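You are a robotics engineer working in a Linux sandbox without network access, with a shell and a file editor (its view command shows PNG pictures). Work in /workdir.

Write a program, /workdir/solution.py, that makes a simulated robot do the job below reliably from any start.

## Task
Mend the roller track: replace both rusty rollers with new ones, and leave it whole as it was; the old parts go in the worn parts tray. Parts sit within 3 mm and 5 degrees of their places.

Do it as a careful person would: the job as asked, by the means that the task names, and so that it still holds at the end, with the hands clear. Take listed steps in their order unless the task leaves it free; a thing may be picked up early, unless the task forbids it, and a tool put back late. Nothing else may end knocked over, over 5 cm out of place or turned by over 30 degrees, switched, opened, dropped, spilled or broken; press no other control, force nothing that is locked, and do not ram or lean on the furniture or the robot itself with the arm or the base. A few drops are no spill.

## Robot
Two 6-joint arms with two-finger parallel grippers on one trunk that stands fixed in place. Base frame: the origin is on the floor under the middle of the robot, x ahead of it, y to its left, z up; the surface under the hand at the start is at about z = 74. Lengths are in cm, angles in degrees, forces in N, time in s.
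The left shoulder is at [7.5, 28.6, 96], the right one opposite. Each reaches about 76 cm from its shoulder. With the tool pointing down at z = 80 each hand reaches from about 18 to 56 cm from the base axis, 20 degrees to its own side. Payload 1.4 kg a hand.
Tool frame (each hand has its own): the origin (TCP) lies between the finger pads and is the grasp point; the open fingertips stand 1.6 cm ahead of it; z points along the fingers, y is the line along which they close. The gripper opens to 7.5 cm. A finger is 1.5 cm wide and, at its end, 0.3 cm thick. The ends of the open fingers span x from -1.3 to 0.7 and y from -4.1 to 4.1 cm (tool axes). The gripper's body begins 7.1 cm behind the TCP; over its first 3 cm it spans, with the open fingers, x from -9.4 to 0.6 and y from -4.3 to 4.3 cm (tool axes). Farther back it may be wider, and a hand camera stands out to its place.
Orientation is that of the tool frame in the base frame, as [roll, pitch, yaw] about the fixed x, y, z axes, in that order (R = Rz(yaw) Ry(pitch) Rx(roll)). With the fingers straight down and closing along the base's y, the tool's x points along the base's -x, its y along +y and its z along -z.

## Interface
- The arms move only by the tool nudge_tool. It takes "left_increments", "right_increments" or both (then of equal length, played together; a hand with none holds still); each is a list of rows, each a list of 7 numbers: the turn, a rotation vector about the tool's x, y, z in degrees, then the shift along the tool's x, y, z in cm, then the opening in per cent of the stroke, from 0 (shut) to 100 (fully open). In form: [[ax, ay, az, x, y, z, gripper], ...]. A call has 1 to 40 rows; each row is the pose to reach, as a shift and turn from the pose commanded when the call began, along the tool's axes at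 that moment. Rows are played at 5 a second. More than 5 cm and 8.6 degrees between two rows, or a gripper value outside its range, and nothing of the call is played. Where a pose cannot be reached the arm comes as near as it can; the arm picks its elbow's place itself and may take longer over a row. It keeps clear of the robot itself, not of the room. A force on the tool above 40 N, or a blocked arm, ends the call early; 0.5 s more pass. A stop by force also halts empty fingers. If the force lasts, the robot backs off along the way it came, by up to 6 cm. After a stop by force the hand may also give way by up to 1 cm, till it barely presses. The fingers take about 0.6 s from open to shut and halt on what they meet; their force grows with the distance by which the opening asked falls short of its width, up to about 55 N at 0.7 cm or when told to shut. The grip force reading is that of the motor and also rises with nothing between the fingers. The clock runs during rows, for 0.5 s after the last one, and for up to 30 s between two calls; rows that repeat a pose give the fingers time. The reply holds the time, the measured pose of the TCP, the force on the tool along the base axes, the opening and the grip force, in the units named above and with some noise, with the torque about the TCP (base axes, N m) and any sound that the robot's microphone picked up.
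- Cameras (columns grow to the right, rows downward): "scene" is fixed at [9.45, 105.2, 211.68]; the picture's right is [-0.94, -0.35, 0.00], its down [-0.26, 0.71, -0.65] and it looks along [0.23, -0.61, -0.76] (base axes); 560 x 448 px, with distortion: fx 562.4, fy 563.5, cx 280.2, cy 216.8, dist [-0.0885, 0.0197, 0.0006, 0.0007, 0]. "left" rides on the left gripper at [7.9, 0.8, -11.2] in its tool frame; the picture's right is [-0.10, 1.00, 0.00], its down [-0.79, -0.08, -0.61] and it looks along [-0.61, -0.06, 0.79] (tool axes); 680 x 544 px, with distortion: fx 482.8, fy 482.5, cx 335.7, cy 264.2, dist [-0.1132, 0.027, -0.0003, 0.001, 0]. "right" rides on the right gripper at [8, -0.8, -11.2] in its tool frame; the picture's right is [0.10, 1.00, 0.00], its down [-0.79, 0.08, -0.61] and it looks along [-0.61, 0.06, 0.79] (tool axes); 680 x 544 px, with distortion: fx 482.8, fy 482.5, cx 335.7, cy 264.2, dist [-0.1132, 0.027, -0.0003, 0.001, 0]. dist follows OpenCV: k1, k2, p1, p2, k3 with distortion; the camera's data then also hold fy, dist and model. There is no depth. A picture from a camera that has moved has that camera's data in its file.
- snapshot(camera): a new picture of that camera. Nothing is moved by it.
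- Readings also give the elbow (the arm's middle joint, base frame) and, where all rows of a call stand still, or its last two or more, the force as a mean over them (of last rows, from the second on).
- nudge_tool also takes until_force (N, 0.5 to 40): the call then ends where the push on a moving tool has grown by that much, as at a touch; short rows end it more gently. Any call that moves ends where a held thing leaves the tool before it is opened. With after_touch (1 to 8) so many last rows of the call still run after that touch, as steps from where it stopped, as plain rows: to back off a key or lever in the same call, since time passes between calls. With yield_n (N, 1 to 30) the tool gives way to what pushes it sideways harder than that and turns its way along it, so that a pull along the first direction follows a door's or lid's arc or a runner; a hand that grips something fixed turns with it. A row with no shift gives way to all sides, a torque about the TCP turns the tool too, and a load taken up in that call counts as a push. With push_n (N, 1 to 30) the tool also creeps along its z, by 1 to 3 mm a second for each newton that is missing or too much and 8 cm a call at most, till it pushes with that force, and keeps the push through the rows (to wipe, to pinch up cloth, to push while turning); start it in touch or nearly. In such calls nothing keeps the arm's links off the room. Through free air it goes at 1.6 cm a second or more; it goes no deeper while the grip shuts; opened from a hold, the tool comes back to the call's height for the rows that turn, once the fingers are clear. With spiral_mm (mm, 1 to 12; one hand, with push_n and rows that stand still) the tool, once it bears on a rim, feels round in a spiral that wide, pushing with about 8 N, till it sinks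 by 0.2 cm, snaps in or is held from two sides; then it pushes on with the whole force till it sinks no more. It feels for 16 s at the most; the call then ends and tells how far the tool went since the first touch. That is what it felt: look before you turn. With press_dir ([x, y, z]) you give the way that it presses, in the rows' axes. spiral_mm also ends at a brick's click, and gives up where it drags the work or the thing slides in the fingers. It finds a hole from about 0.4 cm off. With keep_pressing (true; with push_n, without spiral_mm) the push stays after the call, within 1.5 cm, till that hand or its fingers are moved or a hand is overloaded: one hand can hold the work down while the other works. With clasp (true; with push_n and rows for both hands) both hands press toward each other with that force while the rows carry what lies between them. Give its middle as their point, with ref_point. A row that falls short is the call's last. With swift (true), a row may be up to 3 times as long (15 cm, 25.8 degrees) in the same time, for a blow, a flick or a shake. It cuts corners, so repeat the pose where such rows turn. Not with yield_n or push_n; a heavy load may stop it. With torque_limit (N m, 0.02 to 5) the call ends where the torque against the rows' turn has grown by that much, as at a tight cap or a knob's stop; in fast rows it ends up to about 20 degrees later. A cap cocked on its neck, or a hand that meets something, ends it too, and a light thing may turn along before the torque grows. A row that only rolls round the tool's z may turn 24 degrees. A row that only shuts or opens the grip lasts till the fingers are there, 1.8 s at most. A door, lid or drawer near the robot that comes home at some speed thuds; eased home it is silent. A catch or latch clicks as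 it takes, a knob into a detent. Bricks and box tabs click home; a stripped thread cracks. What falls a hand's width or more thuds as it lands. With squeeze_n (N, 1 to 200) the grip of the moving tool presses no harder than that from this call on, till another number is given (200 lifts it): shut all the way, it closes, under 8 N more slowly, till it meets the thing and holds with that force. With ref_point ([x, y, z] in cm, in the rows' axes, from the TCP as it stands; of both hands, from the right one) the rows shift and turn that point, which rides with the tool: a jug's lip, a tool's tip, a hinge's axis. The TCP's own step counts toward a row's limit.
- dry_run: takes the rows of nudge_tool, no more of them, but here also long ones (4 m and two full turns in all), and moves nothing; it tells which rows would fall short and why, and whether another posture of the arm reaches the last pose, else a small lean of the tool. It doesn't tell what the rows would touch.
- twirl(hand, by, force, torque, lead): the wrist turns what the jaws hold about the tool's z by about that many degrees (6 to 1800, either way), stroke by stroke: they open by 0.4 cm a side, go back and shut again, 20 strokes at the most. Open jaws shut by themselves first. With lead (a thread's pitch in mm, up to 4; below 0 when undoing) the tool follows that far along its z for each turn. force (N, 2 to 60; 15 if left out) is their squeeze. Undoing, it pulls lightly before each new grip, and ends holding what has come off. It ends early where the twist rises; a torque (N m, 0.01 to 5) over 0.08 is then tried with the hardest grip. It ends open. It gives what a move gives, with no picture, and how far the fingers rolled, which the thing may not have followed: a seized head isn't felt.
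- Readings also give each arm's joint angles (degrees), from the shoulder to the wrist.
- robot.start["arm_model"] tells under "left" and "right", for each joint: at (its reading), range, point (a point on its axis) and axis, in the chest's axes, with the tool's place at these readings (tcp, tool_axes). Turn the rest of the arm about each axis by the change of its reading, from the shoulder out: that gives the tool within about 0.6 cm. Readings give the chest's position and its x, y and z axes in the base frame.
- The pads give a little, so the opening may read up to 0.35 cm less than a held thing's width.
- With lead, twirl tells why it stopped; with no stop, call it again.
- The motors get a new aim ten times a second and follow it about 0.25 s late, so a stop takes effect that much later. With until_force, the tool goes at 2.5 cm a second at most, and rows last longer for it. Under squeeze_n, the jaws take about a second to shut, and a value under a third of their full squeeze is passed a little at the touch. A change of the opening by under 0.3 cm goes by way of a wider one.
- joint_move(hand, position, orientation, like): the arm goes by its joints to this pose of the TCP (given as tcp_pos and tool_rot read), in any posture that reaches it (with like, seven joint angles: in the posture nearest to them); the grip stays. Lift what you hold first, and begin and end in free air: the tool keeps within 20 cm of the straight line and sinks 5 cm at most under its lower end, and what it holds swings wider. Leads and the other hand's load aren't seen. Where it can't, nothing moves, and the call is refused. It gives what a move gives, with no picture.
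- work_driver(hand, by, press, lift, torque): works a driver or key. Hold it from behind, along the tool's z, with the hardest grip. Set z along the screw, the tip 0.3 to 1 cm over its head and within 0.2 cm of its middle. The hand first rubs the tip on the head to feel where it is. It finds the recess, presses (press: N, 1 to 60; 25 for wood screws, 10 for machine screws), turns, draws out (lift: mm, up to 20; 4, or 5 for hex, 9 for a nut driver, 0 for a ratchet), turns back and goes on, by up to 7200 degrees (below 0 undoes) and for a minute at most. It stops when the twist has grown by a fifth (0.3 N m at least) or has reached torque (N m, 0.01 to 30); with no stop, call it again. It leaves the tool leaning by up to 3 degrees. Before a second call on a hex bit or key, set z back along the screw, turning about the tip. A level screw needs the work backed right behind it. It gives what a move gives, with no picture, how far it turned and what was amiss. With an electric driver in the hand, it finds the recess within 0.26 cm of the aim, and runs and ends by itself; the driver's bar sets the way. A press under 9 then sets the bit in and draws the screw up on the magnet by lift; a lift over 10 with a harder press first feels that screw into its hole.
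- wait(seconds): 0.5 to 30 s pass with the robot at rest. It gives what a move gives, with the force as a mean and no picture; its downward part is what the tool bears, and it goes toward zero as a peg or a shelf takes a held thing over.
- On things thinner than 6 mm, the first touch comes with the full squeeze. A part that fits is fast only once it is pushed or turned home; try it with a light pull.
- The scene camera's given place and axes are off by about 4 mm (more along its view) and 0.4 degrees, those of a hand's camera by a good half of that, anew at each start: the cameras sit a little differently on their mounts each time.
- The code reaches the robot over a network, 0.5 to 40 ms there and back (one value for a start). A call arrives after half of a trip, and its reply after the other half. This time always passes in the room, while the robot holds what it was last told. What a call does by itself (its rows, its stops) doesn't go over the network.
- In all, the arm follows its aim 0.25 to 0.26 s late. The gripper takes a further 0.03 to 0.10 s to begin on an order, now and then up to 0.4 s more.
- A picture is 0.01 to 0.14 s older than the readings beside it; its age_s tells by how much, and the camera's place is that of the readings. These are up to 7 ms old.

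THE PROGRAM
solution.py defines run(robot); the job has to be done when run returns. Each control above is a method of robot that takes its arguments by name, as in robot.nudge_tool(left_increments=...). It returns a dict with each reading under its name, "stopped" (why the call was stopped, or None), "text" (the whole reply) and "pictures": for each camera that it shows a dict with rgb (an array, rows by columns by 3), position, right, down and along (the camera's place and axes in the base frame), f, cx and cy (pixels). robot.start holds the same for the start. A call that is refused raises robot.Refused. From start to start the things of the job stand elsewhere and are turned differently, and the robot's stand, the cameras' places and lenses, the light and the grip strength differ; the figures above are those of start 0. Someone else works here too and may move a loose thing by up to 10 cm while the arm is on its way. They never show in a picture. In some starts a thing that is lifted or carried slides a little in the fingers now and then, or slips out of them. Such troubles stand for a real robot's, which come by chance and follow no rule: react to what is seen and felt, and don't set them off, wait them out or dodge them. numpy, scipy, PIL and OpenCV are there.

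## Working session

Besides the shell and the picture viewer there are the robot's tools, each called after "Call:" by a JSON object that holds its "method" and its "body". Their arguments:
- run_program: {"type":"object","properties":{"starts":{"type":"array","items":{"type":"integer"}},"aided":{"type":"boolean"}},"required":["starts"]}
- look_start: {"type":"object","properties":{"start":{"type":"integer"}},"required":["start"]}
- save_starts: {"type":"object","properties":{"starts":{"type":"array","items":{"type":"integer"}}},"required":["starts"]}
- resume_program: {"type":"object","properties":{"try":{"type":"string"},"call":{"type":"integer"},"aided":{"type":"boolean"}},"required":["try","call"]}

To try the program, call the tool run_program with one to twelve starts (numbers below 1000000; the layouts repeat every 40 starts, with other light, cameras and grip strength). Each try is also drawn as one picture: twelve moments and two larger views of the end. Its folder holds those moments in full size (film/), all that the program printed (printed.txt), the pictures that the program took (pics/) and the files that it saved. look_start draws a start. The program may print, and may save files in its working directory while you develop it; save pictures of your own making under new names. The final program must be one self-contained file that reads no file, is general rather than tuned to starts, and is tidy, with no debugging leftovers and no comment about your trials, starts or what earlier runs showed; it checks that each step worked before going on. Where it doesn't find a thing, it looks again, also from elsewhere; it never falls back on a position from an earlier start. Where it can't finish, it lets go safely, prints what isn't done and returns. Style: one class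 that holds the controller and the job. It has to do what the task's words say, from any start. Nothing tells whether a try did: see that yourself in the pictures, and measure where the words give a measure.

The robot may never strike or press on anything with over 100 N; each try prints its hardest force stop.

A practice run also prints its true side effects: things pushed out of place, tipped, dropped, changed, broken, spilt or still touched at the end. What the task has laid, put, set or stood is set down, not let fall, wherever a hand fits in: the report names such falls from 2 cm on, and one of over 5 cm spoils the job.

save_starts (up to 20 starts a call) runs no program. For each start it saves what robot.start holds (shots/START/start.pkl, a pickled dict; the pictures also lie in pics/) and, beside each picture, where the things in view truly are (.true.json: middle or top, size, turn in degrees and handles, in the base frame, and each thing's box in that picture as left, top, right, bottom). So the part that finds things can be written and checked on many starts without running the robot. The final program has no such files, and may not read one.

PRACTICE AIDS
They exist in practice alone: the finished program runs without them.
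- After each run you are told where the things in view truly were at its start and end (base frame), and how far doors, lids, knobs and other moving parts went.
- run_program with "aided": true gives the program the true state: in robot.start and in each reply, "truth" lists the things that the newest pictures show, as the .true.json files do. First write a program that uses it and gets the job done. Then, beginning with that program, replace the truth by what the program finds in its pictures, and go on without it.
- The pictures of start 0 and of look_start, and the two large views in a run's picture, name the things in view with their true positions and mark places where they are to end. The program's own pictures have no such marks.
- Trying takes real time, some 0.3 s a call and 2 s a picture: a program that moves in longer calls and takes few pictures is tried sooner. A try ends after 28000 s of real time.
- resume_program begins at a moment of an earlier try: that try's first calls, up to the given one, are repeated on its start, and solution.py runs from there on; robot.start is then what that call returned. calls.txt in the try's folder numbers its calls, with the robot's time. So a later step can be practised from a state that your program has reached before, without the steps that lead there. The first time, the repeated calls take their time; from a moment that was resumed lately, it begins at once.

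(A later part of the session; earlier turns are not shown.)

Call:
{"method": "run_program", "body": {"starts": [0,2,4,5,6,7,8,9,10,11,12,13]}}

```text
start 0: the program ran to its end; ended at 384 s after 206 calls; force stops 0; side effects: none; picture: runs/009_start0/film.png
truly, at the start (base frame, cm): track frame middle [49.2, -9.3, 77.0], turned -91.0 degrees; track roller middle [49.5, 3.9, 77.8], turned -91.0 degrees; track roller middle [40.3, 25.2, 76.8], turned -14.0 degrees; track roller middle [49.2, -9.3, 77.8], turned -91.0 degrees; track roller middle [46.7, 23.6, 76.8], turned -14.0 degrees; track roller middle [48.9, -22.5, 77.8], turned -91.0 degrees; guide rail middle [40.3, -9.1, 79.8], turned -91.0 degrees; guide rail middle [58.0, -9.6, 79.8], turned -91.0 degrees; rusty roller middle [49.4, -2.7, 77.8], turned -91.0 degrees; rusty roller middle [49.0, -15.9, 77.8], turned -91.0 degrees; worn parts tray top [45.9, -44.0, 74.4], turned -99.0 degrees; roller rest middle [49.9, 22.7, 75.6], turned -14.0 degrees; worn parts tray middle [45.9, -44.0, 76.0], turned -99.0 degrees
truly, at the end (base frame, cm): track frame middle [49.2, -9.3, 77.0], turned -91.0 degrees; track roller middle [49.5, 3.8, 77.8], turned -91.0 degrees; track roller middle [49.1, -16.0, 77.8], turned -91.0 degrees; track roller middle [49.2, -9.4, 77.8], turned -91.0 degrees; track roller middle [49.4, -2.8, 77.8], turned 89.0 degrees; track roller middle [48.9, -22.6, 77.8], turned -91.0 degrees; guide rail middle [40.3, -9.1, 79.8], turned -91.0 degrees; guide rail middle [58.0, -9.6, 79.8], turned -91.0 degrees; rusty roller middle [45.8, -48.4, 76.4], turned -98.0 degrees; rusty roller middle [46.3, -41.3, 76.4], turned -99.0 degrees; worn parts tray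 top [45.9, -44.0, 74.4], turned -99.0 degrees; worn parts tray middle [45.9, -44.0, 76.0], turned -99.0 degrees; roller rest middle [49.7, 22.9, 75.6], turned -14.0 degrees
Trouble: the roller does not go into its slot
The track is mended and the rusty rollers are in the tray.
END 383.9 65 1

start 2: the program ran to its end; ended at 317 s after 163 calls; force stops 0; side effects: none; picture: runs/009_start2/film.png
truly, at the start (base frame, cm): track frame middle [34.0, -6.5, 77.0], turned -93.0 degrees; track roller middle [34.5, 6.6, 77.8], turned -93.0 degrees; track roller middle [28.5, 23.4, 76.8], turned 22.0 degrees; track roller middle [34.0, -6.5, 77.8], turned -93.0 degrees; track roller middle [34.6, 25.9, 76.8], turned 22.0 degrees; track roller middle [33.4, -19.7, 77.8], turned -93.0 degrees; guide rail middle [25.1, -6.2, 79.8], turned -93.0 degrees; guide rail middle [42.8, -6.9, 79.8], turned -93.0 degrees; rusty roller middle [34.3, 0.0, 77.8], turned -93.0 degrees; rusty roller middle [33.7, -13.1, 77.8], turned -93.0 degrees; worn parts tray top [39.7, -40.0, 74.4], turned -102.0 degrees; roller rest middle [37.7, 27.1, 75.6], turned 22.0 degrees; worn parts tray middle [39.7, -40.0, 76.0], turned -102.0 degrees; leaflet middle [71.0, -2.8, 87.3], turned -107.0 degrees
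truly, at the end (base frame, cm): track frame middle [34.0, -6.5, 77.0], turned -93.0 degrees; track roller middle [34.5, 6.6, 77.8], turned -93.0 degrees; track roller middle [34.3, 0.0, 77.8], turned 88.0 degrees; track roller middle [34.0, -6.6, 77.8], turned -93.0 degrees; track roller middle [33.8, -13.1, 77.8], turned 87.0 degrees; track roller middle [33.4, -19.8, 77.8], turned -93.0 degrees; guide rail middle [25.1, -6.2, 79.8], turned -92.0 degrees; guide rail middle [42.8, -6.9, 79.8], turned -93.0 degrees; rusty roller middle [39.1, -43.9, 76.4], turned -102.0 degrees; rusty roller middle [40.5, -37.0, 76.4], turned -102.0 degrees; worn parts tray top [39.7, -40.0, 74.4], turned -102.0 degrees; worn parts tray middle [39.7, -40.0, 76.0], turned -102.0 degrees; roller rest middle [37.6, 27.1, 75.6], turned 22.0 degrees
Trouble: a roller was not found
Trouble: the part is not where it was
The track is mended and the rusty rollers are in the tray.
END 316.8 56 2

start 4: the program ran to its end; ended at 561 s after 418 calls; force stops 0; side effects: none; picture: runs/009_start4/film.png
truly, at the start (base frame, cm): track frame middle [44.2, -17.9, 77.0], turned -107.0 degrees; track roller middle [48.0, -5.3, 77.8], turned -107.0 degrees; track roller middle [25.4, 19.7, 76.8], turned -8.0 degrees; track roller middle [44.2, -17.9, 77.8], turned -107.0 degrees; track roller middle [32.0, 18.8, 76.8], turned -8.0 degrees; track roller middle [40.4, -30.5, 77.8], turned -107.0 degrees; guide rail middle [35.7, -15.3, 79.8], turned -107.0 degrees; guide rail middle [52.7, -20.5, 79.8], turned -107.0 degrees; rusty roller middle [46.1, -11.6, 77.8], turned -107.0 degrees; rusty roller middle [42.3, -24.2, 77.8], turned -107.0 degrees; worn parts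 tray top [52.8, -50.1, 74.4], turned -74.0 degrees; roller rest middle [35.3, 18.3, 75.6], turned -8.0 degrees; worn parts tray middle [52.8, -50.1, 76.0], turned -74.0 degrees; leaflet middle [71.0, -13.6, 87.3], turned -87.0 degrees
truly, at the end (base frame, cm): track frame middle [44.2, -17.9, 77.0], turned -107.0 degrees; track roller middle [48.0, -5.2, 77.8], turned -107.0 degrees; track roller middle [46.1, -11.5, 77.8], turned -107.0 degrees; track roller middle [44.2, -17.8, 77.8], turned -107.0 degrees; track roller middle [42.2, -24.2, 77.8], turned -107.0 degrees; track roller middle [40.4, -30.5, 77.8], turned -107.0 degrees; guide rail middle [29.0, -12.8, 75.2], turned -107.0 degrees; guide rail middle [52.7, -20.5, 79.8], turned -107.0 degrees; rusty roller middle [53.7, -53.7, 76.4], turned -74.0 degrees; rusty roller middle [51.6, -46.5, 76.4], turned -74.0 degrees; worn parts tray top [52.8, -50.1, 74.4], turned -74.0 degrees; worn parts tray middle [52.8, -50.1, 76.0], turned -74.0 degrees; roller rest middle [35.0, 17.9, 75.6], turned -7.0 degrees
Trouble: the rail does not go onto its pins
Trouble: the rail does not go onto its pins
Trouble: the rail does not go onto its pins
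Trouble: the rail does not go onto its pins
Trouble: the rail does not go onto its pins
Trouble: the rail does not go onto its pins
Not done: the near rail is off
END 560.8 145 6

start 5: the program ran to its end; ended at 235 s after 128 calls; force stops 0; side effects: none; picture: runs/009_start5/film.png
truly, at the start (base frame, cm): track frame middle [41.8, -3.4, 77.0], turned -77.0 degrees; track roller middle [39.0, 9.5, 77.8], turned -77.0 degrees; track roller middle [31.9, 27.2, 76.8], turned 12.0 degrees; track roller middle [41.8, -3.4, 77.8], turned -77.0 degrees; track roller middle [38.4, 28.5, 76.8], turned 12.0 degrees; track roller middle [44.7, -16.3, 77.8], turned -77.0 degrees; guide rail middle [33.2, -5.4, 79.8], turned -77.0 degrees; guide rail middle [50.5, -1.5, 79.8], turned -77.0 degrees; rusty roller middle [40.4, 3.0, 77.8], turned -77.0 degrees; rusty roller middle [43.3, -9.9, 77.8], turned -77.0 degrees; worn parts tray top [39.4, -34.9, 74.4], turned -81.0 degrees; roller rest middle [41.7, 29.2, 75.6], turned 12.0 degrees; worn parts tray middle [39.4, -34.9, 76.0], turned -81.0 degrees; leaflet middle [73.3, -0.5, 87.3], turned -84.0 degrees
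truly, at the end (base frame, cm): track frame middle [41.8, -3.4, 77.0], turned -77.0 degrees; track roller middle [39.0, 9.4, 77.8], turned -77.0 degrees; track roller middle [40.5, 3.0, 77.8], turned 103.0 degrees; track roller middle [41.9, -3.5, 77.8], turned -77.0 degrees; track roller middle [43.4, -9.8, 77.8], turned 103.0 degrees; track roller middle [44.7, -16.4, 77.8], turned -77.0 degrees; guide rail middle [33.2, -5.4, 79.9], turned -77.0 degrees; guide rail middle [50.5, -1.5, 79.8], turned -77.0 degrees; rusty roller middle [40.2, -39.1, 76.4], turned -81.0 degrees; rusty roller middle [39.2, -31.9, 76.4], turned -81.0 degrees; worn parts tray top [39.4, -34.9, 74.4], turned -81.0 degrees; worn parts tray middle [39.4, -34.9, 76.0], turned -81.0 degrees; roller rest middle [41.4, 29.2, 75.6], turned 12.0 degrees
The track is mended and the rusty rollers are in the tray.
END 235.4 40 0

start 6: the program ran to its end; ended at 150 s after 80 calls; force stops 0; side effects: none; picture: runs/009_start6/film.png
truly, at the start (base frame, cm): track frame middle [36.0, -6.0, 77.0], turned -74.0 degrees; track roller middle [32.3, 6.6, 77.8], turned -74.0 degrees; track roller middle [34.3, 31.8, 76.8], turned -7.0 degrees; track roller middle [36.0, -6.0, 77.8], turned -74.0 degrees; track roller middle [40.9, 31.1, 76.8], turned -7.0 degrees; track roller middle [39.8, -18.7, 77.8], turned -74.0 degrees; guide rail middle [27.5, -8.5, 79.8], turned -74.0 degrees; guide rail middle [44.5, -3.5, 79.8], turned -74.0 degrees; rusty roller middle [34.2, 0.3, 77.8], turned -74.0 degrees; rusty roller middle [37.9, -12.4, 77.8], turned -74.0 degrees; worn parts tray top [35.9, -40.9, 74.4], turned -108.0 degrees; roller rest middle [44.2, 30.7, 75.6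], turned -7.0 degrees; worn parts tray middle [35.9, -40.9, 76.0], turned -108.0 degrees; leaflet middle [69.4, -13.8, 87.3], turned -82.0 degrees
truly, at the end (base frame, cm): track frame middle [36.0, -6.0, 77.0], turned -74.0 degrees; track roller middle [32.3, 6.6, 77.8], turned -74.0 degrees; track roller middle [34.1, 31.9, 76.8], turned -7.0 degrees; track roller middle [36.0, -6.1, 77.8], turned -74.0 degrees; track roller middle [31.1, 18.8, 76.0], turned 94.0 degrees; track roller middle [39.8, -18.7, 77.8], turned -74.0 degrees; guide rail middle [55.2, -12.4, 75.2], turned -84.0 degrees; guide rail middle [44.5, -3.5, 79.8], turned -74.0 degrees; rusty roller middle [34.5, -45.0, 76.4], turned -108.0 degrees; rusty roller middle [37.0, -38.1, 76.4], turned -108.0 degrees; worn parts tray top [35.9, -40.9, 74.4], turned -108.0 degrees; worn parts tray middle [35.9, -40.9, 76.0], turned -108.0 degrees; roller rest middle [44.0, 30.7, 75.6], turned -7.0 degrees
Trouble: the left hand cannot reach there
Trouble: the left hand cannot reach there
Trouble: the left hand cannot reach there
Trouble: the left hand cannot reach there
Trouble: the left hand cannot reach there
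Trouble: the left hand cannot reach there
Not done: slot 2 is empty; slot 4 is empty; the near rail is off
END 149.7 21 6

start 7: the program ran to its end; ended at 256 s after 144 calls; force stops 0; side effects: none; picture: runs/009_start7/film.png
truly, at the start (base frame, cm): track frame middle [53.4, -11.1, 77.0], turned -99.0 degrees; track roller middle [55.4, 1.9, 77.8], turned -99.0 degrees; track roller middle [46.9, 24.6, 76.8], turned 2.0 degrees; track roller middle [53.4, -11.1, 77.8], turned -99.0 degrees; track roller middle [53.5, 24.8, 76.8], turned 2.0 degrees; track roller middle [51.4, -24.1, 77.8], turned -99.0 degrees; guide rail middle [44.6, -9.8, 79.8], turned -99.0 degrees; guide rail middle [62.1, -12.4, 79.8], turned -99.0 degrees; rusty roller middle [54.4, -4.6, 77.8], turned -99.0 degrees; rusty roller middle [52.4, -17.6, 77.8], turned -99.0 degrees; worn parts tray top [51.7, -43.1, 74.4], turned -92.0 degrees; roller rest middle [56.9, 25.0, 75.6], turned 2.0 degrees; worn parts tray middle [51.7, -43.1, 76.0], turned -92.0 degrees
truly, at the end (base frame, cm): track frame middle [53.4, -11.1, 77.0], turned -99.0 degrees; track roller middle [55.4, 1.9, 77.8], turned -99.0 degrees; track roller middle [52.3, -17.6, 77.8], turned -99.0 degrees; track roller middle [53.4, -11.1, 77.8], turned -99.0 degrees; track roller middle [54.5, -4.6, 77.8], turned 81.0 degrees; track roller middle [51.4, -24.2, 77.8], turned -99.0 degrees; guide rail middle [44.6, -9.8, 79.8], turned -99.0 degrees; guide rail middle [62.1, -12.4, 79.8], turned -99.0 degrees; rusty roller middle [51.7, -47.2, 76.4], turned -93.0 degrees; rusty roller middle [51.8, -40.0, 76.4], turned -92.0 degrees; worn parts tray top [51.7, -43.1, 74.4], turned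 -92.0 degrees; worn parts tray middle [51.7, -43.1, 76.0], turned -92.0 degrees; roller rest middle [56.9, 25.0, 75.6], turned 2.0 degrees
The track is mended and the rusty rollers are in the tray.
END 256.3 44 0

start 8: the program ran to its end; ended at 605 s after 269 calls; force stops 0; side effects: guide rail on the floor; picture: runs/009_start8/film.png
truly, at the start (base frame, cm): track frame middle [41.0, -3.3, 77.0], turned -102.0 degrees; track roller middle [43.9, 9.6, 77.8], turned -102.0 degrees; track roller middle [28.8, 30.0, 76.8], turned 29.0 degrees; track roller middle [41.0, -3.3, 77.8], turned -102.0 degrees; track roller middle [34.5, 33.2, 76.8], turned 29.0 degrees; track roller middle [38.2, -16.1, 77.8], turned -102.0 degrees; guide rail middle [32.4, -1.3, 79.8], turned -102.0 degrees; guide rail middle [49.7, -5.2, 79.8], turned -102.0 degrees; rusty roller middle [42.4, 3.2, 77.8], turned -102.0 degrees; rusty roller middle [39.6, -9.7, 77.8], turned -102.0 degrees; worn parts tray top [37.3, -39.0, 74.4], turned -83.0 degrees; worn parts tray middle [37.3, -39.0, 76.0], turned -83.0 degrees; roller rest middle [37.5, 34.9, 75.6], turned 29.0 degrees
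truly, at the end (base frame, cm): track frame middle [41.0, -3.3, 77.0], turned -102.0 degrees; track roller middle [43.9, 9.7, 77.8], turned -102.0 degrees; track roller middle [42.4, 3.2, 77.8], turned 78.0 degrees; track roller middle [41.0, -3.2, 77.8], turned -102.0 degrees; track roller middle [39.6, -9.7, 77.8], turned 78.0 degrees; track roller middle [38.2, -16.2, 77.8], turned -102.0 degrees; guide rail middle [-42.7, -19.2, 0.9], turned -3.0 degrees; guide rail middle [49.7, -5.2, 79.8], turned -102.0 degrees; rusty roller middle [38.0, -43.3, 76.4], turned -79.0 degrees; rusty roller middle [38.0, -36.2, 76.4], turned -80.0 degrees; worn parts tray top [37.3, -40.3, 74.4], turned -79.0 degrees; worn parts tray middle [37.3, -40.3, 76.0], turned -79.0 degrees; roller rest middle [37.2, 34.8, 75.6], turned 29.0 degrees
Trouble: the right arm stopped: stopped in row 7 (right hand): the held thing left the tool; the commanded pose is now the measured one
Trouble: the rail was not found
Trouble: the rail was not found
Trouble: the rail was not found
Trouble: the rail was not found
Trouble: the rail was not found
Not done: the near rail is off
END 604.7 97 6

start 9: the program ran to its end; ended at 223 s after 123 calls; force stops 0; side effects: none; picture: runs/009_start9/film.png
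truly, at the start (base frame, cm): track frame middle [42.0, -4.4, 77.0], turned -79.0 degrees; track roller middle [39.6, 8.6, 77.8], turned -79.0 degrees; track roller middle [28.6, 28.1, 76.8], turned 21.0 degrees; track roller middle [42.0, -4.4, 77.8], turned -79.0 degrees; track roller middle [34.7, 30.4, 76.8], turned 21.0 degrees; track roller middle [44.5, -17.4, 77.8], turned -79.0 degrees; guide rail middle [33.4, -6.0, 79.8], turned -79.0 degrees; guide rail middle [50.7, -2.7, 79.8], turned -79.0 degrees; rusty roller middle [40.8, 2.1, 77.8], turned -79.0 degrees; rusty roller middle [43.3, -10.9, 77.8], turned -79.0 degrees; worn parts tray top [41.5, -43.6, 74.4], turned -104.0 degrees; roller rest middle [37.9, 31.6, 75.6], turned 21.0 degrees; worn parts tray middle [41.5, -43.6, 76.0], turned -104.0 degrees; leaflet middle [69.1, -7.8, 87.3], turned -82.0 degrees
truly, at the end (base frame, cm): track frame middle [42.0, -4.4, 77.0], turned -79.0 degrees; track roller middle [39.6, 8.5, 77.8], turned -79.0 degrees; track roller middle [40.9, 2.2, 77.8], turned 101.0 degrees; track roller middle [42.1, -4.4, 77.8], turned -79.0 degrees; track roller middle [43.4, -10.8, 77.8], turned 101.0 degrees; track roller middle [44.5, -17.4, 77.8], turned -79.0 degrees; guide rail middle [33.4, -6.0, 79.8], turned -79.0 degrees; guide rail middle [50.7, -2.7, 79.8], turned -79.0 degrees; rusty roller middle [40.9, -47.7, 76.4], turned -104.0 degrees; rusty roller middle [42.3, -40.7, 76.4], turned -104.0 degrees; worn parts tray top [41.5, -43.6, 74.4], turned -104.0 degrees; roller rest middle [37.6, 31.5, 75.6], turned 21.0 degrees; worn parts tray middle [41.5, -43.6, 76.0], turned -104.0 degrees
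The track is mended and the rusty rollers are in the tray.
END 223.4 38 0

start 10: the program ran to its end; ended at 225 s after 123 calls; force stops 0; side effects: none; picture: runs/009_start10/film.png
truly, at the start (base frame, cm): track frame middle [39.6, -0.6, 77.0], turned -102.0 degrees; track roller middle [42.3, 12.3, 77.8], turned -102.0 degrees; track roller middle [35.9, 33.4, 76.8], turned 13.0 degrees; track roller middle [39.6, -0.6, 77.8], turned -102.0 degrees; track roller middle [42.4, 34.9, 76.8], turned 13.0 degrees; track roller middle [36.9, -13.5, 77.8], turned -102.0 degrees; guide rail middle [30.9, 1.2, 79.8], turned -102.0 degrees; guide rail middle [48.3, -2.4, 79.8], turned -102.0 degrees; rusty roller middle [41.0, 5.9, 77.8], turned -102.0 degrees; rusty roller middle [38.2, -7.1, 77.8], turned -102.0 degrees; worn parts tray top [44.9, -36.3, 74.4], turned -63.0 degrees; roller rest middle [45.7, 35.6, 75.6], turned 13.0 degrees; worn parts tray middle [44.9, -36.3, 76.0], turned -63.0 degrees
truly, at the end (base frame, cm): track frame middle [39.6, -0.6, 77.0], turned -102.0 degrees; track roller middle [42.3, 12.4, 77.8], turned -102.0 degrees; track roller middle [40.9, 5.9, 77.8], turned 78.0 degrees; track roller middle [39.6, -0.6, 77.8], turned -102.0 degrees; track roller middle [38.3, -7.1, 77.8], turned -102.0 degrees; track roller middle [36.9, -13.5, 77.8], turned -102.0 degrees; guide rail middle [30.9, 1.2, 79.8], turned -102.0 degrees; guide rail middle [48.3, -2.4, 79.8], turned -102.0 degrees; rusty roller middle [46.2, -39.6, 76.4], turned -63.0 degrees; rusty roller middle [42.8, -32.9, 76.4], turned -63.0 degrees; worn parts tray top [45.0, -36.4, 74.4], turned -63.0 degrees; roller rest middle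 [45.2, 35.5, 75.6], turned 13.0 degrees; worn parts tray middle [45.0, -36.4, 76.0], turned -63.0 degrees
The track is mended and the rusty rollers are in the tray.
END 225.1 38 0

start 11: the program ran to its end; ended at 298 s after 160 calls; force stops 0; side effects: none; picture: runs/009_start11/film.png
truly, at the start (base frame, cm): track frame middle [43.2, -12.9, 77.0], turned -71.0 degrees; track roller middle [38.8, -0.4, 77.8], turned -71.0 degrees; track roller middle [29.8, 18.3, 76.8], turned 0.0 degrees; track roller middle [43.2, -12.9, 77.8], turned -71.0 degrees; track roller middle [36.4, 18.3, 76.8], turned 0.0 degrees; track roller middle [47.5, -25.4, 77.8], turned -71.0 degrees; guide rail middle [34.8, -15.8, 79.8], turned -71.0 degrees; guide rail middle [51.5, -10.0, 79.8], turned -71.0 degrees; rusty roller middle [41.0, -6.7, 77.8], turned -71.0 degrees; rusty roller middle [45.3, -19.1, 77.8], turned -71.0 degrees; worn parts tray top [36.4, -46.7, 74.4], turned -108.0 degrees; roller rest middle [39.8, 18.3, 75.6], turned 0.0 degrees; worn parts tray middle [36.4, -46.7, 76.0], turned -108.0 degrees
truly, at the end (base frame, cm): track frame middle [43.2, -12.9, 77.0], turned -71.0 degrees; track roller middle [38.8, -0.5, 77.8], turned -71.0 degrees; track roller middle [41.0, -6.7, 77.8], turned -71.0 degrees; track roller middle [43.2, -13.0, 77.8], turned -71.0 degrees; track roller middle [45.4, -19.1, 77.8], turned -71.0 degrees; track roller middle [47.5, -25.4, 77.8], turned -71.0 degrees; guide rail middle [34.8, -15.8, 79.8], turned -71.0 degrees; guide rail middle [51.5, -10.0, 79.8], turned -71.0 degrees; rusty roller middle [35.4, -50.8, 76.4], turned -108.0 degrees; rusty roller middle [37.2, -43.8, 76.4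], turned -108.0 degrees; worn parts tray top [36.4, -46.7, 74.4], turned -108.0 degrees; worn parts tray middle [36.4, -46.7, 76.0], turned -108.0 degrees; roller rest middle [40.0, 18.3, 75.6], turned 2.0 degrees
The track is mended and the rusty rollers are in the tray.
END 297.7 50 0

start 12: the program ran to its end; ended at 272 s after 150 calls; force stops 0; side effects: none; picture: runs/009_start12/film.png
truly, at the start (base frame, cm): track frame middle [51.3, -1.7, 77.0], turned -103.0 degrees; track roller middle [54.3, 11.1, 77.8], turned -103.0 degrees; track roller middle [37.8, 32.2, 76.8], turned 8.0 degrees; track roller middle [51.3, -1.7, 77.8], turned -103.0 degrees; track roller middle [44.3, 33.1, 76.8], turned 8.0 degrees; track roller middle [48.3, -14.6, 77.8], turned -103.0 degrees; guide rail middle [42.7, 0.3, 79.8], turned -103.0 degrees; guide rail middle [59.9, -3.8, 79.8], turned -103.0 degrees; rusty roller middle [52.8, 4.7, 77.8], turned -103.0 degrees; rusty roller middle [49.8, -8.1, 77.8], turned -103.0 degrees; worn parts tray top [45.2, -37.2, 74.4], turned -89.0 degrees; roller rest middle [47.7, 33.6, 75.6], turned 8.0 degrees; worn parts tray middle [45.2, -37.2, 76.0], turned -89.0 degrees
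truly, at the end (base frame, cm): track frame middle [51.3, -1.7, 77.0], turned -103.0 degrees; track roller middle [54.3, 11.1, 77.8], turned -103.0 degrees; track roller middle [52.8, 4.7, 77.8], turned 77.0 degrees; track roller middle [51.3, -1.8, 77.8], turned -103.0 degrees; track roller middle [49.8, -8.1, 77.8], turned -103.0 degrees; track roller middle [48.2, -14.6, 77.8], turned -103.0 degrees; guide rail middle [42.7, 0.3, 79.8], turned -103.0 degrees; guide rail middle [59.9, -3.8, 79.8], turned -103.0 degrees; rusty roller middle [45.0, -40.7, 76.4], turned -89.0 degrees; rusty roller middle [44.8, -33.8, 76.4], turned -89.0 degrees; worn parts tray middle [45.2, -37.2, 76.0], turned -89.0 degrees; roller rest middle [47.4, 33.7, 75.6], turned 9.0 degrees
The track is mended and the rusty rollers are in the tray.
END 272.3 46 0

start 13: the program ran to its end; ended at 253 s after 142 calls; force stops 0; side effects: none; picture: runs/009_start13/film.png
truly, at the start (base frame, cm): track frame middle [51.1, -9.5, 77.0], turned -89.0 degrees; track roller middle [51.0, 3.7, 77.8], turned -89.0 degrees; track roller middle [38.2, 31.3, 76.8], turned -27.0 degrees; track roller middle [51.1, -9.5, 77.8], turned -89.0 degrees; track roller middle [44.1, 28.3, 76.8], turned -27.0 degrees; track roller middle [51.3, -22.7, 77.8], turned -89.0 degrees; guide rail middle [42.3, -9.6, 79.8], turned -89.0 degrees; guide rail middle [60.0, -9.4, 79.8], turned -89.0 degrees; rusty roller middle [51.0, -2.9, 77.8], turned -89.0 degrees; rusty roller middle [51.2, -16.1, 77.8], turned -89.0 degrees; worn parts tray top [47.1, -42.6, 74.4], turned -92.0 degrees; roller rest middle [47.1, 26.8, 75.6], turned -27.0 degrees; worn parts tray middle [47.1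, -42.6, 76.0], turned -92.0 degrees
truly, at the end (base frame, cm): track frame middle [51.1, -9.5, 77.0], turned -89.0 degrees; track roller middle [51.0, 3.6, 77.8], turned -89.0 degrees; track roller middle [51.0, -2.9, 77.8], turned -89.0 degrees; track roller middle [51.1, -9.6, 77.8], turned -89.0 degrees; track roller middle [51.3, -16.1, 77.8], turned -89.0 degrees; track roller middle [51.3, -22.8, 77.8], turned -89.0 degrees; guide rail middle [42.3, -9.6, 79.8], turned -89.0 degrees; guide rail middle [60.0, -9.4, 79.8], turned -89.0 degrees; rusty roller middle [47.2, -46.8, 76.4], turned -92.0 degrees; rusty roller middle [47.2, -39.5, 76.4], turned -92.0 degrees; worn parts tray top [47.1, -42.6, 74.4], turned -92.0 degrees; worn parts tray middle [47.1, -42.6, 76.0], turned -92.0 degrees; roller rest middle [46.3, 27.2, 75.6], turned -27.0 degrees
The track is mended and the rusty rollers are in the tray.
END 252.6 43 0
```

```bash
cd /workdir/runs/009_start8; grep -n "" dev.txt | sed -n '/search the rail/,$p' | cut -c1-230 | head -60
```

```text
180:search the rail 32 [33.04 -1.52] [50.76  0.88 80.51]
181:  move r t 183.2 at [ 44.74 -12.11  95.16] off [ 0.02 -0.25 -0.12 -0.14  0.49 -0.57] lag [ 0.33 -0.3   0.21 -0.36 -0.02 -0.25] F [-2.9, -0.1, -0.1] w 7.5
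182:  part 33 [52.78  4.73 74.57] [ 0.28  1.23 -0.63 -1.69  1.99 -0.34] sup 0.63 17 [1.14 0.55 0.67 2.08 2.68 1.97]
183:  part 33 [51.5 -1.5 75.2] [0. 0. 0. 0. 0. 0.] sup 0.00 0 [1.3  1.3  0.78 3.   3.9  3.9 ]
184:  part 33 [53.53  7.16 74.34] [-0.47 -1.34 -0.86 -5.92  2.38 -0.64] sup 0.60 24 [1.14 0.1  0.68 2.   2.63 0.41]
185:  part 33 [54.64 12.05 74.38] [-0.36 -1.45 -0.82 -3.13  1.39 -0.58] sup 0.19 15 [1.02 0.26 0.6  2.06 3.32 1.61]
186:  part 33 [ 49.  -11.5  75.2] [0. 0. 0. 0. 0. 0.] sup 0.00 0 [1.3  1.3  0.78 3.   3.9  3.9 ]
187:  part 33 [51.08  1.35 80.62] [ 0.58  1.85 -0.38 -1.11 -0.25  0.39] sup 0.46 75 [0.72 0.09 0.56 0.72 1.66 0.31]
188:  part 33 [ 48.24 -10.39  80.86] [ 0.74  2.11 -0.14  0.91 -0.67  0.8 ] sup 0.69 57 [1.09 0.12 0.68 0.75 2.79 0.57]
189:  part 33 [51.89  4.25 80.03] [-0.11 -1.25 -0.97 -8.06  1.2  -0.81] sup 0.46 84 [0.61 0.11 0.58 0.72 1.67 0.29]
190:search the rail 33 [50.76  0.88] None
191:  move r t 189.0 at [ 24.61 -21.08  97.6 ] off [ 0.13  0.04  0.15  0.23 -0.89  0.34] lag [-0.1   0.55 -0.04  0.36 -0.17  0.25] F [0.1, 0.0, 0.7] w 7.5
192:  part 34 [53.  -5.5 75.2] [0. 0. 0. 0. 0. 0.] sup 0.00 0 [1.3  1.3  0.78 3.   3.9  3.9 ]
193:  part 34 [ 52.  -10.5  75.2] [0. 0. 0. 0. 0. 0.] sup 0.00 0 [1.3  1.3  0.78 3.   3.9  3.9 ]
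194:  part 34 [ 50.5 -15.5  75.2] [0. 0. 0. 0. 0. 0.] sup 0.00 0 [1.3  1.3  0.78 3.   3.9  3.9 ]
195:  part 34 [54.5 -0.5 75.2] [0. 0. 0. 0. 0. 0.] sup 0.00 0 [1.3  1.3  0.78 3.   3.9  3.9 ]
196:  part 34 [ 49.5 -20.5  75.2] [0. 0. 0. 0. 0. 0.] sup 0.00 0 [1.3  1.3  0.78 3.   3.9  3.9 ]
197:  part 34 [49.28 -5.98 80.16] [ 1.28  1.02 -0.84  0.43  0.44  1.07] sup 0.94 74 [0.16 0.18 0.24 1.   1.15 0.91]
198:  part 34 [ 47.39 -13.36  80.4 ] [ 0.89 -0.36 -0.6  -0.52 -0.37  0.57] sup 0.73 77 [0.39 0.29 0.39 1.03 2.47 1.87]
199:  part 34 [ 45.97 -19.22  80.47] [ 0.97 -0.22 -0.53 -1.91  0.03 -0.65] sup 0.68 76 [1.3  0.33 0.44 0.97 2.32 1.76]
200:  part 34 [ 44.21 -25.68  80.7 ] [ 0.21 -1.68 -0.3   0.37  0.6   0.89] sup 0.75 52 [0.4  0.41 0.57 1.31 1.28 0.97]
201:  part 34 [50.08 -2.1  80.33] [ 0.58 -0.1  -0.67  0.01 -0.88  1.1 ] sup 0.71 67 [0.42 0.32 0.44 1.11 2.59 1.83]
202:search the rail 34 (28, -11) None
203:  move r t 196.0 at [ 26.01 -42.1   99.85] off [ 0.01 -0.1  -0.15  0.24  0.44  0.1 ] lag [ 0.15 -0.55  0.14 -0.08 -0.    0.23] F [-1.5, 1.2, -0.5] w 7.5
204:  move l t 199.8 at [21.09 12.22 99.07] off [-0.04 -0.09  0.07 -0.22  0.08  0.19] lag [-0.03  0.03  0.12 -0.05  0.21 -0.23] F [1.4, -0.4, 0.8] w 7.46
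205:  part 35 [55.5 -6.5 75.2] [0. 0. 0. 0. 0. 0.] sup 0.00 0 [1.3  1.3  0.78 3.   3.9  3.9 ]
206:  part 35 [55.81 -1.47 75.12] [-0.19  0.03 -0.08 -0.53  0.09  0.43] sup 0.00 0 [1.3  0.97 0.7  3.   2.98 3.5 ]
207:  part 35 [52.5 -6.  75.2] [0. 0. 0. 0. 0. 0.] sup 0.00 0 [1.3  1.3  0.78 3.   3.9  3.9 ]
208:  part 35 [48.68 -5.74 80.04] [ 1.68 -0.24 -0.96 -1.56 -0.71 -4.22] sup 0.94 68 [0.06 0.6  0.46 1.71 1.66 2.15]
209:  part 35 [49.95  3.92 80.79] [ 0.95 -1.08 -0.21  0.32 -4.35 -1.03] sup 0.44 52 [0.23 0.68 0.6  1.69 2.48 2.79]
210:  part 35 [49.47  0.81 80.58] [ 1.47  1.31 -0.42 -0.07 -2.38 -2.02] sup 0.53 52 [0.3  0.73 0.57 1.76 2.34 2.91]
211:  part 35 [51.27  9.17 80.63] [ 1.27 -0.83 -0.37  1.03 -2.67 -0.63] sup 0.56 54 [1.29 0.73 0.57 1.78 2.32 2.9 ]
212:search the rail 35 (28, 11) None
213:  move l t 206.0 at [ 26.11  42.01 100.05] off [0.11 0.01 0.05 0.   0.28 0.14] lag [-0.19 -0.43  0.5  -0.3  -0.15 -0.32] F [-0.1, -0.5, -0.4] w 7.46
214:  move r t 209.8 at [ 39.78 -19.67  97.37] off [-0.14  0.15 -0.08 -0.09  0.24  0.14] lag [-0.28 -0.04 -0.15 -0.05 -0.01 -0.15] F [-2.1, -0.3, -0.8] w 7.5
215:  part 36 [51.5 -4.  75.2] [0. 0. 0. 0. 0. 0.] sup 0.00 0 [1.3  1.3  0.78 3.   3.9  3.9 ]
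216:  part 36 [53.57  5.33 74.62] [ 0.07  1.33 -0.58 -1.08  2.14 -0.92] sup 0.70 19 [1.14 0.6  0.67 2.17 2.65 2.19]
217:  part 36 [50.  -9.  75.2] [0. 0. 0. 0. 0. 0.] sup 0.00 0 [1.3  1.3  0.78 3.   3.9  3.9 ]
218:  part 36 [54.35  7.37 74.4 ] [-0.15 -1.63 -0.8  -4.39  3.14 -1.18] sup 0.67 20 [1.14 0.55 0.67 2.15 2.59 2.04]
219:  part 36 [ 49.  -14.   75.2] [-0.  0. -0.  0. -0. -0.] sup 0.00 0 [1.3  1.3  0.78 3.   3.9  3.9 ]
220:  part 36 [55.91 12.64 74.56] [-0.09 -1.36 -0.64 -4.17 -2.03  0.14] sup 0.22 20 [1.04 0.22 0.59 2.47 3.16 1.24]
221:  part 36 [49.48 -5.29 80.44] [ 1.48  5.21 -0.56  0.72 -0.66  0.77] sup 0.89 135 [0.13 0.05 0.16 0.68 0.43 0.15]
222:  part 36 [50.25 -2.44 80.19] [-0.25 -1.94 -0.81 -4.07  0.29 -0.69] sup 0.70 101 [0.52 0.16 0.61 0.79 1.18 0.31]
223:  part 36 [ 47.01 -14.88  81.  ] [ 0.51  0.62  0.    0.58 -0.8   0.8 ] sup 0.60 76 [0.89 0.19 0.65 0.76 2.51 0.75]
224:  part 36 [51.36  2.25 80.19] [-0.14 -2.25 -0.81  1.57 -0.65  1.01] sup 0.49 80 [0.6  0.17 0.52 0.95 1.3  0.44]
225:  part 36 [ 45.74 -20.02  81.13] [ 0.24  0.48  0.13  0.46 -1.07  0.69] sup 0.62 61 [0.58 0.2  0.68 0.79 2.02 0.58]
226:search the rail 36 (46, -11) None
227:  move r t 217.4 at [ 26.07 -42.07 100.17] off [ 0.07 -0.07  0.17 -0.31 -0.29 -0.14] lag [ 0.01  0.14  0.33 -0.07 -0.13 -0.11] F [2.0, -0.2, 1.0] w 7.5
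228:  move l t 220.9 at [35.38 10.03 97.37] off [ 0.06 -0.11 -0.08  0.01  0.44 -0.15] lag [ 0.   -0.61  0.58 -0.33  0.25  0.13] F [-1.2, 1.4, -0.6] w 7.46
229:  part 37 [54.  -5.5 75.2] [0. 0. 0. 0. 0. 0.] sup 0.00 0 [1.3  1.3  0.78 3.   3.9  3.9 ]
230:  part 37 [ 53.  -11.   75.2] [0. 0. 0. 0. 0. 0.] sup 0.00 0 [1.3  1.3  0.78 3.   3.9  3.9 ]
231:  part 37 [55.64 -1.09 75.29] [ 1.14 -0.59  0.09 -1.41 -2.26  0.01] sup 0.03 1 [0.89 0.92 0.71 2.85 3.47 3.41]
232:  part 37 [ 52.  -19.   75.2] [0. 0. 0. 0. 0. 0.] sup 0.00 0 [1.3  1.3  0.78 3.   3.9  3.9 ]
233:  part 37 [51.03 -1.26 79.67] [ 2.03 -0.76 -1.33 -0.19 -0.77  0.95] sup 0.62 104 [1.28 0.28 0.31 0.94 1.85 1.75]
234:  part 37 [ 48.71 -10.93  79.75] [ 1.71 -0.43 -1.25 -0.65 -0.47 -3.58] sup 0.98 81 [1.3  0.37 0.35 1.04 1.98 1.98]
235:  part 37 [52.21  3.83 79.67] [ 1.71 -0.67 -1.33  0.05 -0.93  1.2 ] sup 0.54 96 [1.3  0.31 0.34 0.95 1.91 1.82]
236:  part 37 [ 47.06 -17.31  79.92] [ 1.06 -0.31 -1.08 -1.32 -0.21 -4.27] sup 0.79 58 [1.3  0.45 0.44 1.18 2.23 2.2 ]
237:search the rail 37 (46, 11) None
238:  move l t 226.8 at [ 25.83  42.01 100.01] off [-0.17  0.01  0.01  0.27  0.19 -0.07] lag [-0.01  0.27 -0.26 -0.04 -0.33  0.06] F [0.4, 0.3, 0.0] w 7.46
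239:  move r t 229.8 at [ 18.33 -37.05  97.6 ] off [ 0.24  0.01  0.15 -0.14 -0.77  0.19] lag [-0.22  0.23  0.27  0.26  0.19 -0.02] F [0.8, -1.0, 0.6] w 7.5
```

```bash
cd /workdir/runs/009_start4; grep -n "" dev.txt | sed -n '/search the rail/,$p' | cut -c1-230 | head -70
```

```text
166:search the rail 34 [ 28.34 -13.52] [ 28.33 -14.35  75.19]
167:PICK right 1 [ 28.33 -14.35  75.19] -106.38948550578165 [3.7 0.  0.9] -14.0
168:  move r t 203.6 at [ 27.39 -17.95  83.58] off [ 0.09 -0.04  0.02 -0.19  0.11 -0.17] lag [ 0.12 -0.26  0.34 -0.27 -0.11 -0.03] F [-0.2, -0.2, 0.4] w 4.22
169:  part 35 [ 28.77 -14.26  75.06] [ 0.45  0.09 -0.12 -0.07 -0.14 -0.46] sup 1.00 105 [0.21 0.05 0.15 2.65 0.46 0.07]
170:  move r t 205.1 at [ 27.73 -17.84  79.52] off [ 0.01 -0.03 -0.02 -0.24 -0.12 -0.21] lag [-0.1  -0.03 -0.01  0.07 -0.31 -0.26] F [0.4, 0.9, 1.0] w 4.22
171:  part 36 [ 28.77 -14.39  75.16] [-0.   -0.13  0.09 -0.23 -0.14 -0.02] sup 0.99 110 [0.21 0.05 0.09 2.54 0.34 0.06]
172:  move r t 207.0 at [ 27.77 -18.    76.05] off [ 0.06 -0.06  0.01 -0.1   0.05 -0.28] lag [ 0.15 -0.06  0.13 -0.14 -0.08 -0.12] F [-1.1, -0.1, 1.2] w 4.22
173:  move r t 210.1 at [ 27.9  -17.97  79.07] off [ 0.18 -0.03  0.03 -0.07 -0.17 -0.33] lag [ 0.19 -0.12  0.24  0.01 -0.16 -0.12] F [-0.5, -0.3, -2.4] w 1.87
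174:  move r t 212.4 at [ 34.33 -19.19  86.11] off [-0.02 -0.07 -0.07  0.16  0.26  0.06] lag [ 0.24 -0.13 -0.   -0.08  0.29  0.26] F [-1.0, 0.0, -1.0] w 1.87
175:  track 37 [ 0.46 -0.98  0.04  0.67  0.52  0.33] sup 0.73 277
176:  load 37 [3.74 0.   0.76] -13.1 sup 0.86 37 [0.08 0.03 0.16 0.95 1.17 0.21]
177:  move r t 214.3 at [ 34.56 -19.1   83.7 ] off [ 0.21  0.01  0.14 -0.08 -0.4   0.31] lag [-0.    0.06  0.28 -0.06 -0.18  0.34] F [-0.6, 0.4, 0.4] w 1.87
178:  track 38 [-0.09  0.06  0.   -0.31 -0.18 -0.2 ] sup 0.71 198
179:  load 38 [3.68 0.   0.69] -13.6 sup 0.83 35 [0.08 0.03 0.16 0.95 1.15 0.21]
180:  holes [0.04 0.23 3.11 0.04 0.41 3.19]
181:  move r t 216.2 at [ 34.35 -18.93  81.59] off [-0.01  0.12  0.2   0.4  -0.08  0.18] lag [-0.03  0.4   0.01 -0.21  0.35  0.1 ] F [0.2, -1.2, -0.6] w 1.87
182:  holes [-0.11 -0.09  1.2  -0.11 -0.03  1.06]
183:  move r t 217.7 at [ 34.26 -18.91  80.86] off [-0.1   0.14 -0.13  0.11  0.01  0.28] lag [-0.25 -0.07 -0.26  0.37  0.11  0.01] F [0.4, 0.4, -1.1] w 1.87
184:  holes [-0.1  -0.21  0.4  -0.1  -0.11  0.36]
185:  holes [-0.1  -0.21  0.4  -0.1  -0.11  0.36]
186:  move r t 219.1 at [ 34.29 -18.93  80.51] off [-0.07  0.12  0.02  0.11  0.01  0.38] lag [-0.2   0.1  -0.08 -0.02  0.13  0.16] F [0.4, -2.4, 6.4] w 1.87
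187:  track 39 [-0.01  0.38 -0.46  0.06 -0.65 -0.01] sup 0.77 152
188:  load 39 [ 3.66 -0.01  0.67] -14.1 sup 0.79 33 [0.08 0.03 0.16 0.95 1.16 0.22]
189:  holes [ 0.34 -0.06  0.31  0.34  0.1   0.55]
190:  move r t 221.5 at [ 34.31 -18.91  85.06] off [-0.06  0.11  0.09  0.35 -0.06  0.21] lag [-0.06  0.28 -0.13  0.03  0.32  0.1 ] F [-0.1, 0.2, -1.8] w 1.87
191:  track 40 [ 0.03 -0.14  0.28  0.12  0.26  0.08] sup 0.71 223
192:  load 40 [3.66 0.   0.69] -13.9 sup 0.81 35 [0.08 0.03 0.15 0.95 1.15 0.21]
193:  move r t 223.2 at [ 34.39 -18.9   83.57] off [ 0.01  0.12  0.09  0.26 -0.28  0.08] lag [-0.12  0.29 -0.16  0.24  0.13 -0.06] F [-0.8, 0.7, -1.3] w 1.87
194:  track 41 [ 0.01 -0.11 -0.07 -0.21 -0.16 -0.26] sup 0.66 180
195:  load 41 [ 3.64 -0.01  0.66] -14.2 sup 0.71 30 [0.09 0.03 0.16 0.95 1.2  0.22]
196:  holes [-0.17 -0.1   3.15 -0.18  0.04  3.1 ]
197:  move r t 225.2 at [ 34.32 -19.11  81.38] off [-0.05 -0.11  0.03 -0.05  0.16  0.13] lag [ 0.16  0.08 -0.01 -0.28  0.06  0.29] F [0.0, 1.5, -0.6] w 1.87
198:  holes [ 0.12 -0.05  0.91  0.12 -0.01  0.94]
199:  move r t 226.7 at [ 34.31 -19.17  80.9 ] off [-0.06 -0.17 -0.06 -0.15  0.19  0.03] lag [ 0.21 -0.05 -0.1  -0.13 -0.02  0.26] F [-0.8, -0.1, 1.5] w 1.87
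200:  holes [ 0.19 -0.02  0.39  0.19 -0.01  0.46]
201:  holes [ 0.19 -0.02  0.39  0.19 -0.01  0.46]
202:  move r t 228.1 at [ 34.3  -19.19  80.75] off [-0.07 -0.19  0.29 -0.24  0.22  0.03] lag [ 0.2   0.46  0.2  -1.   -0.1   0.25] F [2.8, 0.0, 8.6] w 1.87
203:  track 42 [ 0.03  0.14 -0.27  0.14 -0.17 -0.12] sup 0.74 149
204:  load 42 [ 3.68 -0.    0.71] -14.0 sup 0.75 33 [0.08 0.03 0.16 0.95 1.15 0.22]
205:  holes [ 0.35 -0.01  0.36  0.35  0.03  0.52]
206:  move r t 230.5 at [ 34.32 -19.01  85.08] off [-0.04  0.03  0.07  0.06 -0.29  0.14] lag [-0.11  0.38 -0.3   0.21 -0.05  0.04] F [-0.4, 0.0, -2.1] w 1.87
207:  track 43 [-0.08 -0.01  0.35 -0.03  0.25  0.41] sup 0.70 238
208:  load 43 [ 3.68 -0.    0.7 ] -14.0 sup 0.79 34 [0.08 0.03 0.15 0.95 1.15 0.21]
209:  move r t 232.2 at [ 34.48 -18.89  83.51] off [ 0.11  0.15  0.01  0.1  -0.15  0.13] lag [-0.16 -0.15  0.22  0.11  0.03 -0.04] F [-0.3, 0.0, -0.9] w 1.87
210:  track 44 [-0.04  0.02 -0.03 -0.04  0.07  0.07] sup 0.70 193
211:  load 44 [ 3.68 -0.    0.69] -14.0 sup 0.81 35 [0.08 0.03 0.15 0.95 1.13 0.21]
212:  holes [-0.12  0.09  3.01 -0.12  0.12  2.99]
213:  move r t 234.0 at [ 34.42 -19.03  81.81] off [ 0.05  0.01  0.42 -0.06 -0.16  0.15] lag [-0.04  0.59  0.37 -0.87 -0.1   0.13] F [-1.6, -1.9, 2.2] w 1.87
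214:  holes [-0.02  0.01  1.32 -0.02  0.07  1.32]
215:  move r t 235.6 at [ 34.32 -19.09  80.86] off [-0.05 -0.05 -0.13 -0.35 -0.07  0.26] lag [-0.14 -0.13 -0.19  0.22 -0.33  0.17] F [0.7, -0.5, 0.9] w 1.87
216:  holes [ 0.07 -0.09  0.3   0.07  0.    0.4 ]
217:  holes [ 0.07 -0.09  0.3   0.07  0.    0.4 ]
218:  move r t 236.9 at [ 34.34 -19.18  80.7 ] off [-0.03 -0.14  0.21 -0.42  0.05  0.18] lag [ 0.02  0.3   0.2  -0.75 -0.33  0.26] F [0.9, -1.6, 9.9] w 1.87
219:  track 45 [ 0.1   0.19 -0.37  0.13 -0.43 -0.22] sup 0.76 153
220:  load 45 [ 3.64 -0.01  0.67] -14.1 sup 0.80 33 [0.08 0.03 0.16 0.95 1.19 0.22]
221:  holes [ 0.42 -0.08  0.38  0.41  0.1   0.64]
222:  move r t 239.4 at [ 34.41 -19.05  85.06] off [ 0.04 -0.05  0.1  -0.17 -0.02  0.11] lag [ 0.02  0.03  0.22 -0.32 -0.14  0.16] F [1.5, -0.8, -2.1] w 1.87
223:  track 46 [-0.04 -0.21  0.42 -0.06  0.39  0.2 ] sup 0.71 229
224:  load 46 [ 3.68 -0.    0.71] -13.6 sup 0.88 36 [0.08 0.03 0.16 0.95 1.17 0.22]
225:  move r t 241.1 at [ 34.43 -19.12  83.29] off [ 0.07 -0.07 -0.23 -0.17 -0.04  0.04] lag [ 0.08 -0.38 -0.11  0.43 -0.15  0.14] F [1.0, 0.6, -0.9] w 1.87
226:  track 47 [ 0.03 -0.14 -0.03 -0.2  -0.01 -0.28] sup 0.66 176
227:  load 47 [ 3.66 -0.    0.68] -13.8 sup 0.80 33 [0.08 0.03 0.15 0.95 1.18 0.22]
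228:  holes [-0.03 -0.02  2.75 -0.03  0.09  2.82]
229:  move r t 242.9 at [ 34.36 -19.08  81.44] off [-0.01 -0.06  0.06 -0.07  0.12  0.02] lag [ 0.08  0.03  0.13 -0.32 -0.    0.11] F [0.0, 0.8, -0.2] w 1.87
230:  holes [0.06 0.   0.94 0.06 0.01 0.97]
231:  move r t 244.5 at [ 34.32 -19.2   80.89] off [-0.05 -0.18 -0.09 -0.26  0.18  0.13] lag [ 0.17 -0.14 -0.05 -0.13 -0.13  0.33] F [-0.6, 0.4, 0.2] w 1.87
232:  holes [ 0.19 -0.02  0.34  0.19  0.02  0.44]
233:  holes [ 0.19 -0.02  0.34  0.19  0.02  0.44]
234:  move r t 245.8 at [ 34.31 -19.17  80.69] off [-0.06 -0.15  0.21 -0.29  0.09  0.1 ] lag [ 0.08  0.36  0.11 -0.69 -0.2   0.22] F [-1.3, -2.1, 10.2] w 1.87
235:  track 48 [ 0.08  0.17 -0.39  0.14 -0.39 -0.2 ] sup 0.75 153
```

```bash
cd /workdir/runs/009_start6; tail -32 dev.txt | cut -c1-230
```

```text
  tray 17 [-0.91 -0.26 -0.24 -1.9  -0.16 -2.06] sup 0.81 79 [0.1  0.03 0.06 0.73 0.57 0.17]
search the tray 17 [ 35.9  -41.51] [ 35.05 -43.44  73.76]
rust in tray 116.0 2
  move r t 118.5 at [ 25.98 -41.96 100.06] off [-0.02  0.04  0.06 -0.19 -0.3   0.18] lag [-0.09  0.38 -0.19  0.17 -0.01  0.08] F [1.8, -0.5, 0.2] w 7.49
  move l t 121.0 at [29.24 28.44 97.47] off [-0.07 -0.19  0.02 -0.58 -0.19 -0.05] lag [-0.07  0.36 -0.26  0.16  0.54 -0.11] F [0.9, 0.6, 1.0] w 7.49
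  part 18 [41.52 29.99 76.47] [ 0.02 -0.51 -0.13 -1.11  0.2  -0.64] sup 0.86 136 [0.02 0.08 0.12 0.01 1.22 0.88]
  part 18 [35.04 31.23 76.46] [ 0.04  0.23 -0.14 -0.93  0.16 -0.58] sup 0.84 136 [0.02 0.05 0.1  0.01 1.12 0.57]
  part 18 [56.97 -1.05 76.87] [ 0.97  0.45  0.27 -1.06 -0.12 -2.16] sup 0.74 57 [0.63 0.5  0.48 0.01 2.34 2.55]
  part 18 [58.54 -4.54 75.45] [ 2.04  2.46 -1.15  3.94  0.21 10.11] sup 0.49 62 [0.52 0.54 0.47 0.01 0.89 0.75]
search a roller 18 [40. 28.] [41.52 29.99 76.47]
option 3 left 4.875248910446102
PICK left 7 [41.52 29.99 76.47] 79.35979932203395 [0.  0.  0.3] -35.0
  move l t 127.5 at [41.64 30.09 84.26] off [ 0.12  0.09 -0.01  0.27 -0.24 -0.07] lag [-0.   -0.04  0.15  0.14 -0.25  0.03] F [0.2, -0.8, 0.4] w 6.19
  part 19 [41.02 30.51 76.85] [-0.5   0.52  0.38 -0.62  0.12  0.41] sup 0.99 68 [0.21 0.02 0.08 0.01 1.16 0.26]
  move l t 128.9 at [40.89 30.52 80.68] off [-0.12  0.   -0.07  0.14  0.17 -0.01] lag [-0.03  0.05 -0.24  0.08 -0.15 -0.07] F [0.0, -0.7, 0.1] w 6.19
  part 20 [41.01 30.63 76.95] [-0.    0.13  0.1  -0.15  0.03  0.13] sup 0.96 64 [0.23 0.01 0.03 0.01 0.49 0.13]
  move l t 130.7 at [40.95 30.69 77.1 ] off [-0.06  0.05 -0.14  0.01  0.35  0.13] lag [ 0.07 -0.33  0.15 -0.11 -0.04 -0.09] F [-0.7, 0.9, 1.2] w 6.19
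  move l t 133.7 at [40.7  30.58 80.1 ] off [-0.31 -0.06 -0.14 -0.26  0.47 -0.14] lag [ 0.07 -0.1  -0.38 -0.18  0.15  0.3 ] F [0.8, 0.0, -3.8] w 3.96
TROUBLE the left hand cannot reach there
TROUBLE the left hand cannot reach there
TROUBLE the left hand cannot reach there
TROUBLE the left hand cannot reach there
TROUBLE the left hand cannot reach there
TROUBLE the left hand cannot reach there
  spot 15.266356086730958 [32. 19. 76.] 180.0 [-25.17   1.3 ]
LAY [-25.17   1.3    2.  ] 257.4828004636539
  move l t 140.1 at [31.69 19.1  84.94] off [-0.27  0.1  -0.15  0.14  0.54 -0.09] lag [ 0.03  0.09 -0.26 -0.35  0.22  0.01] F [-0.2, 0.2, -2.7] w 3.96
  load 21 [-0.14 -0.01  0.13] -35.0 sup 0.84 87 [0.02 0.01 0.01 0.01 0.1  0.09]
  move l t 141.9 at [32.07 18.87 77.06] off [-0.07 -0.14 -0.06 -0.2   0.12 -0.03] lag [-0.22 -0.15  0.01  0.06  0.12 -0.3 ] F [0.3, -0.2, -1.0] w 3.96
  move l t 143.5 at [31.95 19.06 75.97] off [-0.19  0.05 -0.15  0.14  0.71 -0.01] lag [ 0.06 -0.25  0.17 -0.61  0.28 -0.07] F [0.7, -0.8, 0.0] w 3.96
  move l t 146.3 at [32.22 19.   82.23] off [ 0.08 -0.01  0.11 -0.29  0.02  0.01] lag [ 0.23  0.17  0.14 -0.15  0.32  0.07] F [-0.3, -0.5, -1.0] w 5.35
  move l t 149.7 at [26.02 42.   99.74] off [ 0.02 -0.   -0.26 -0.07  0.32  0.04] lag [-0.06 -0.29 -0.35  0.31 -0.07 -0.11] F [-1.3, -0.6, -0.6] w 5.35
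```

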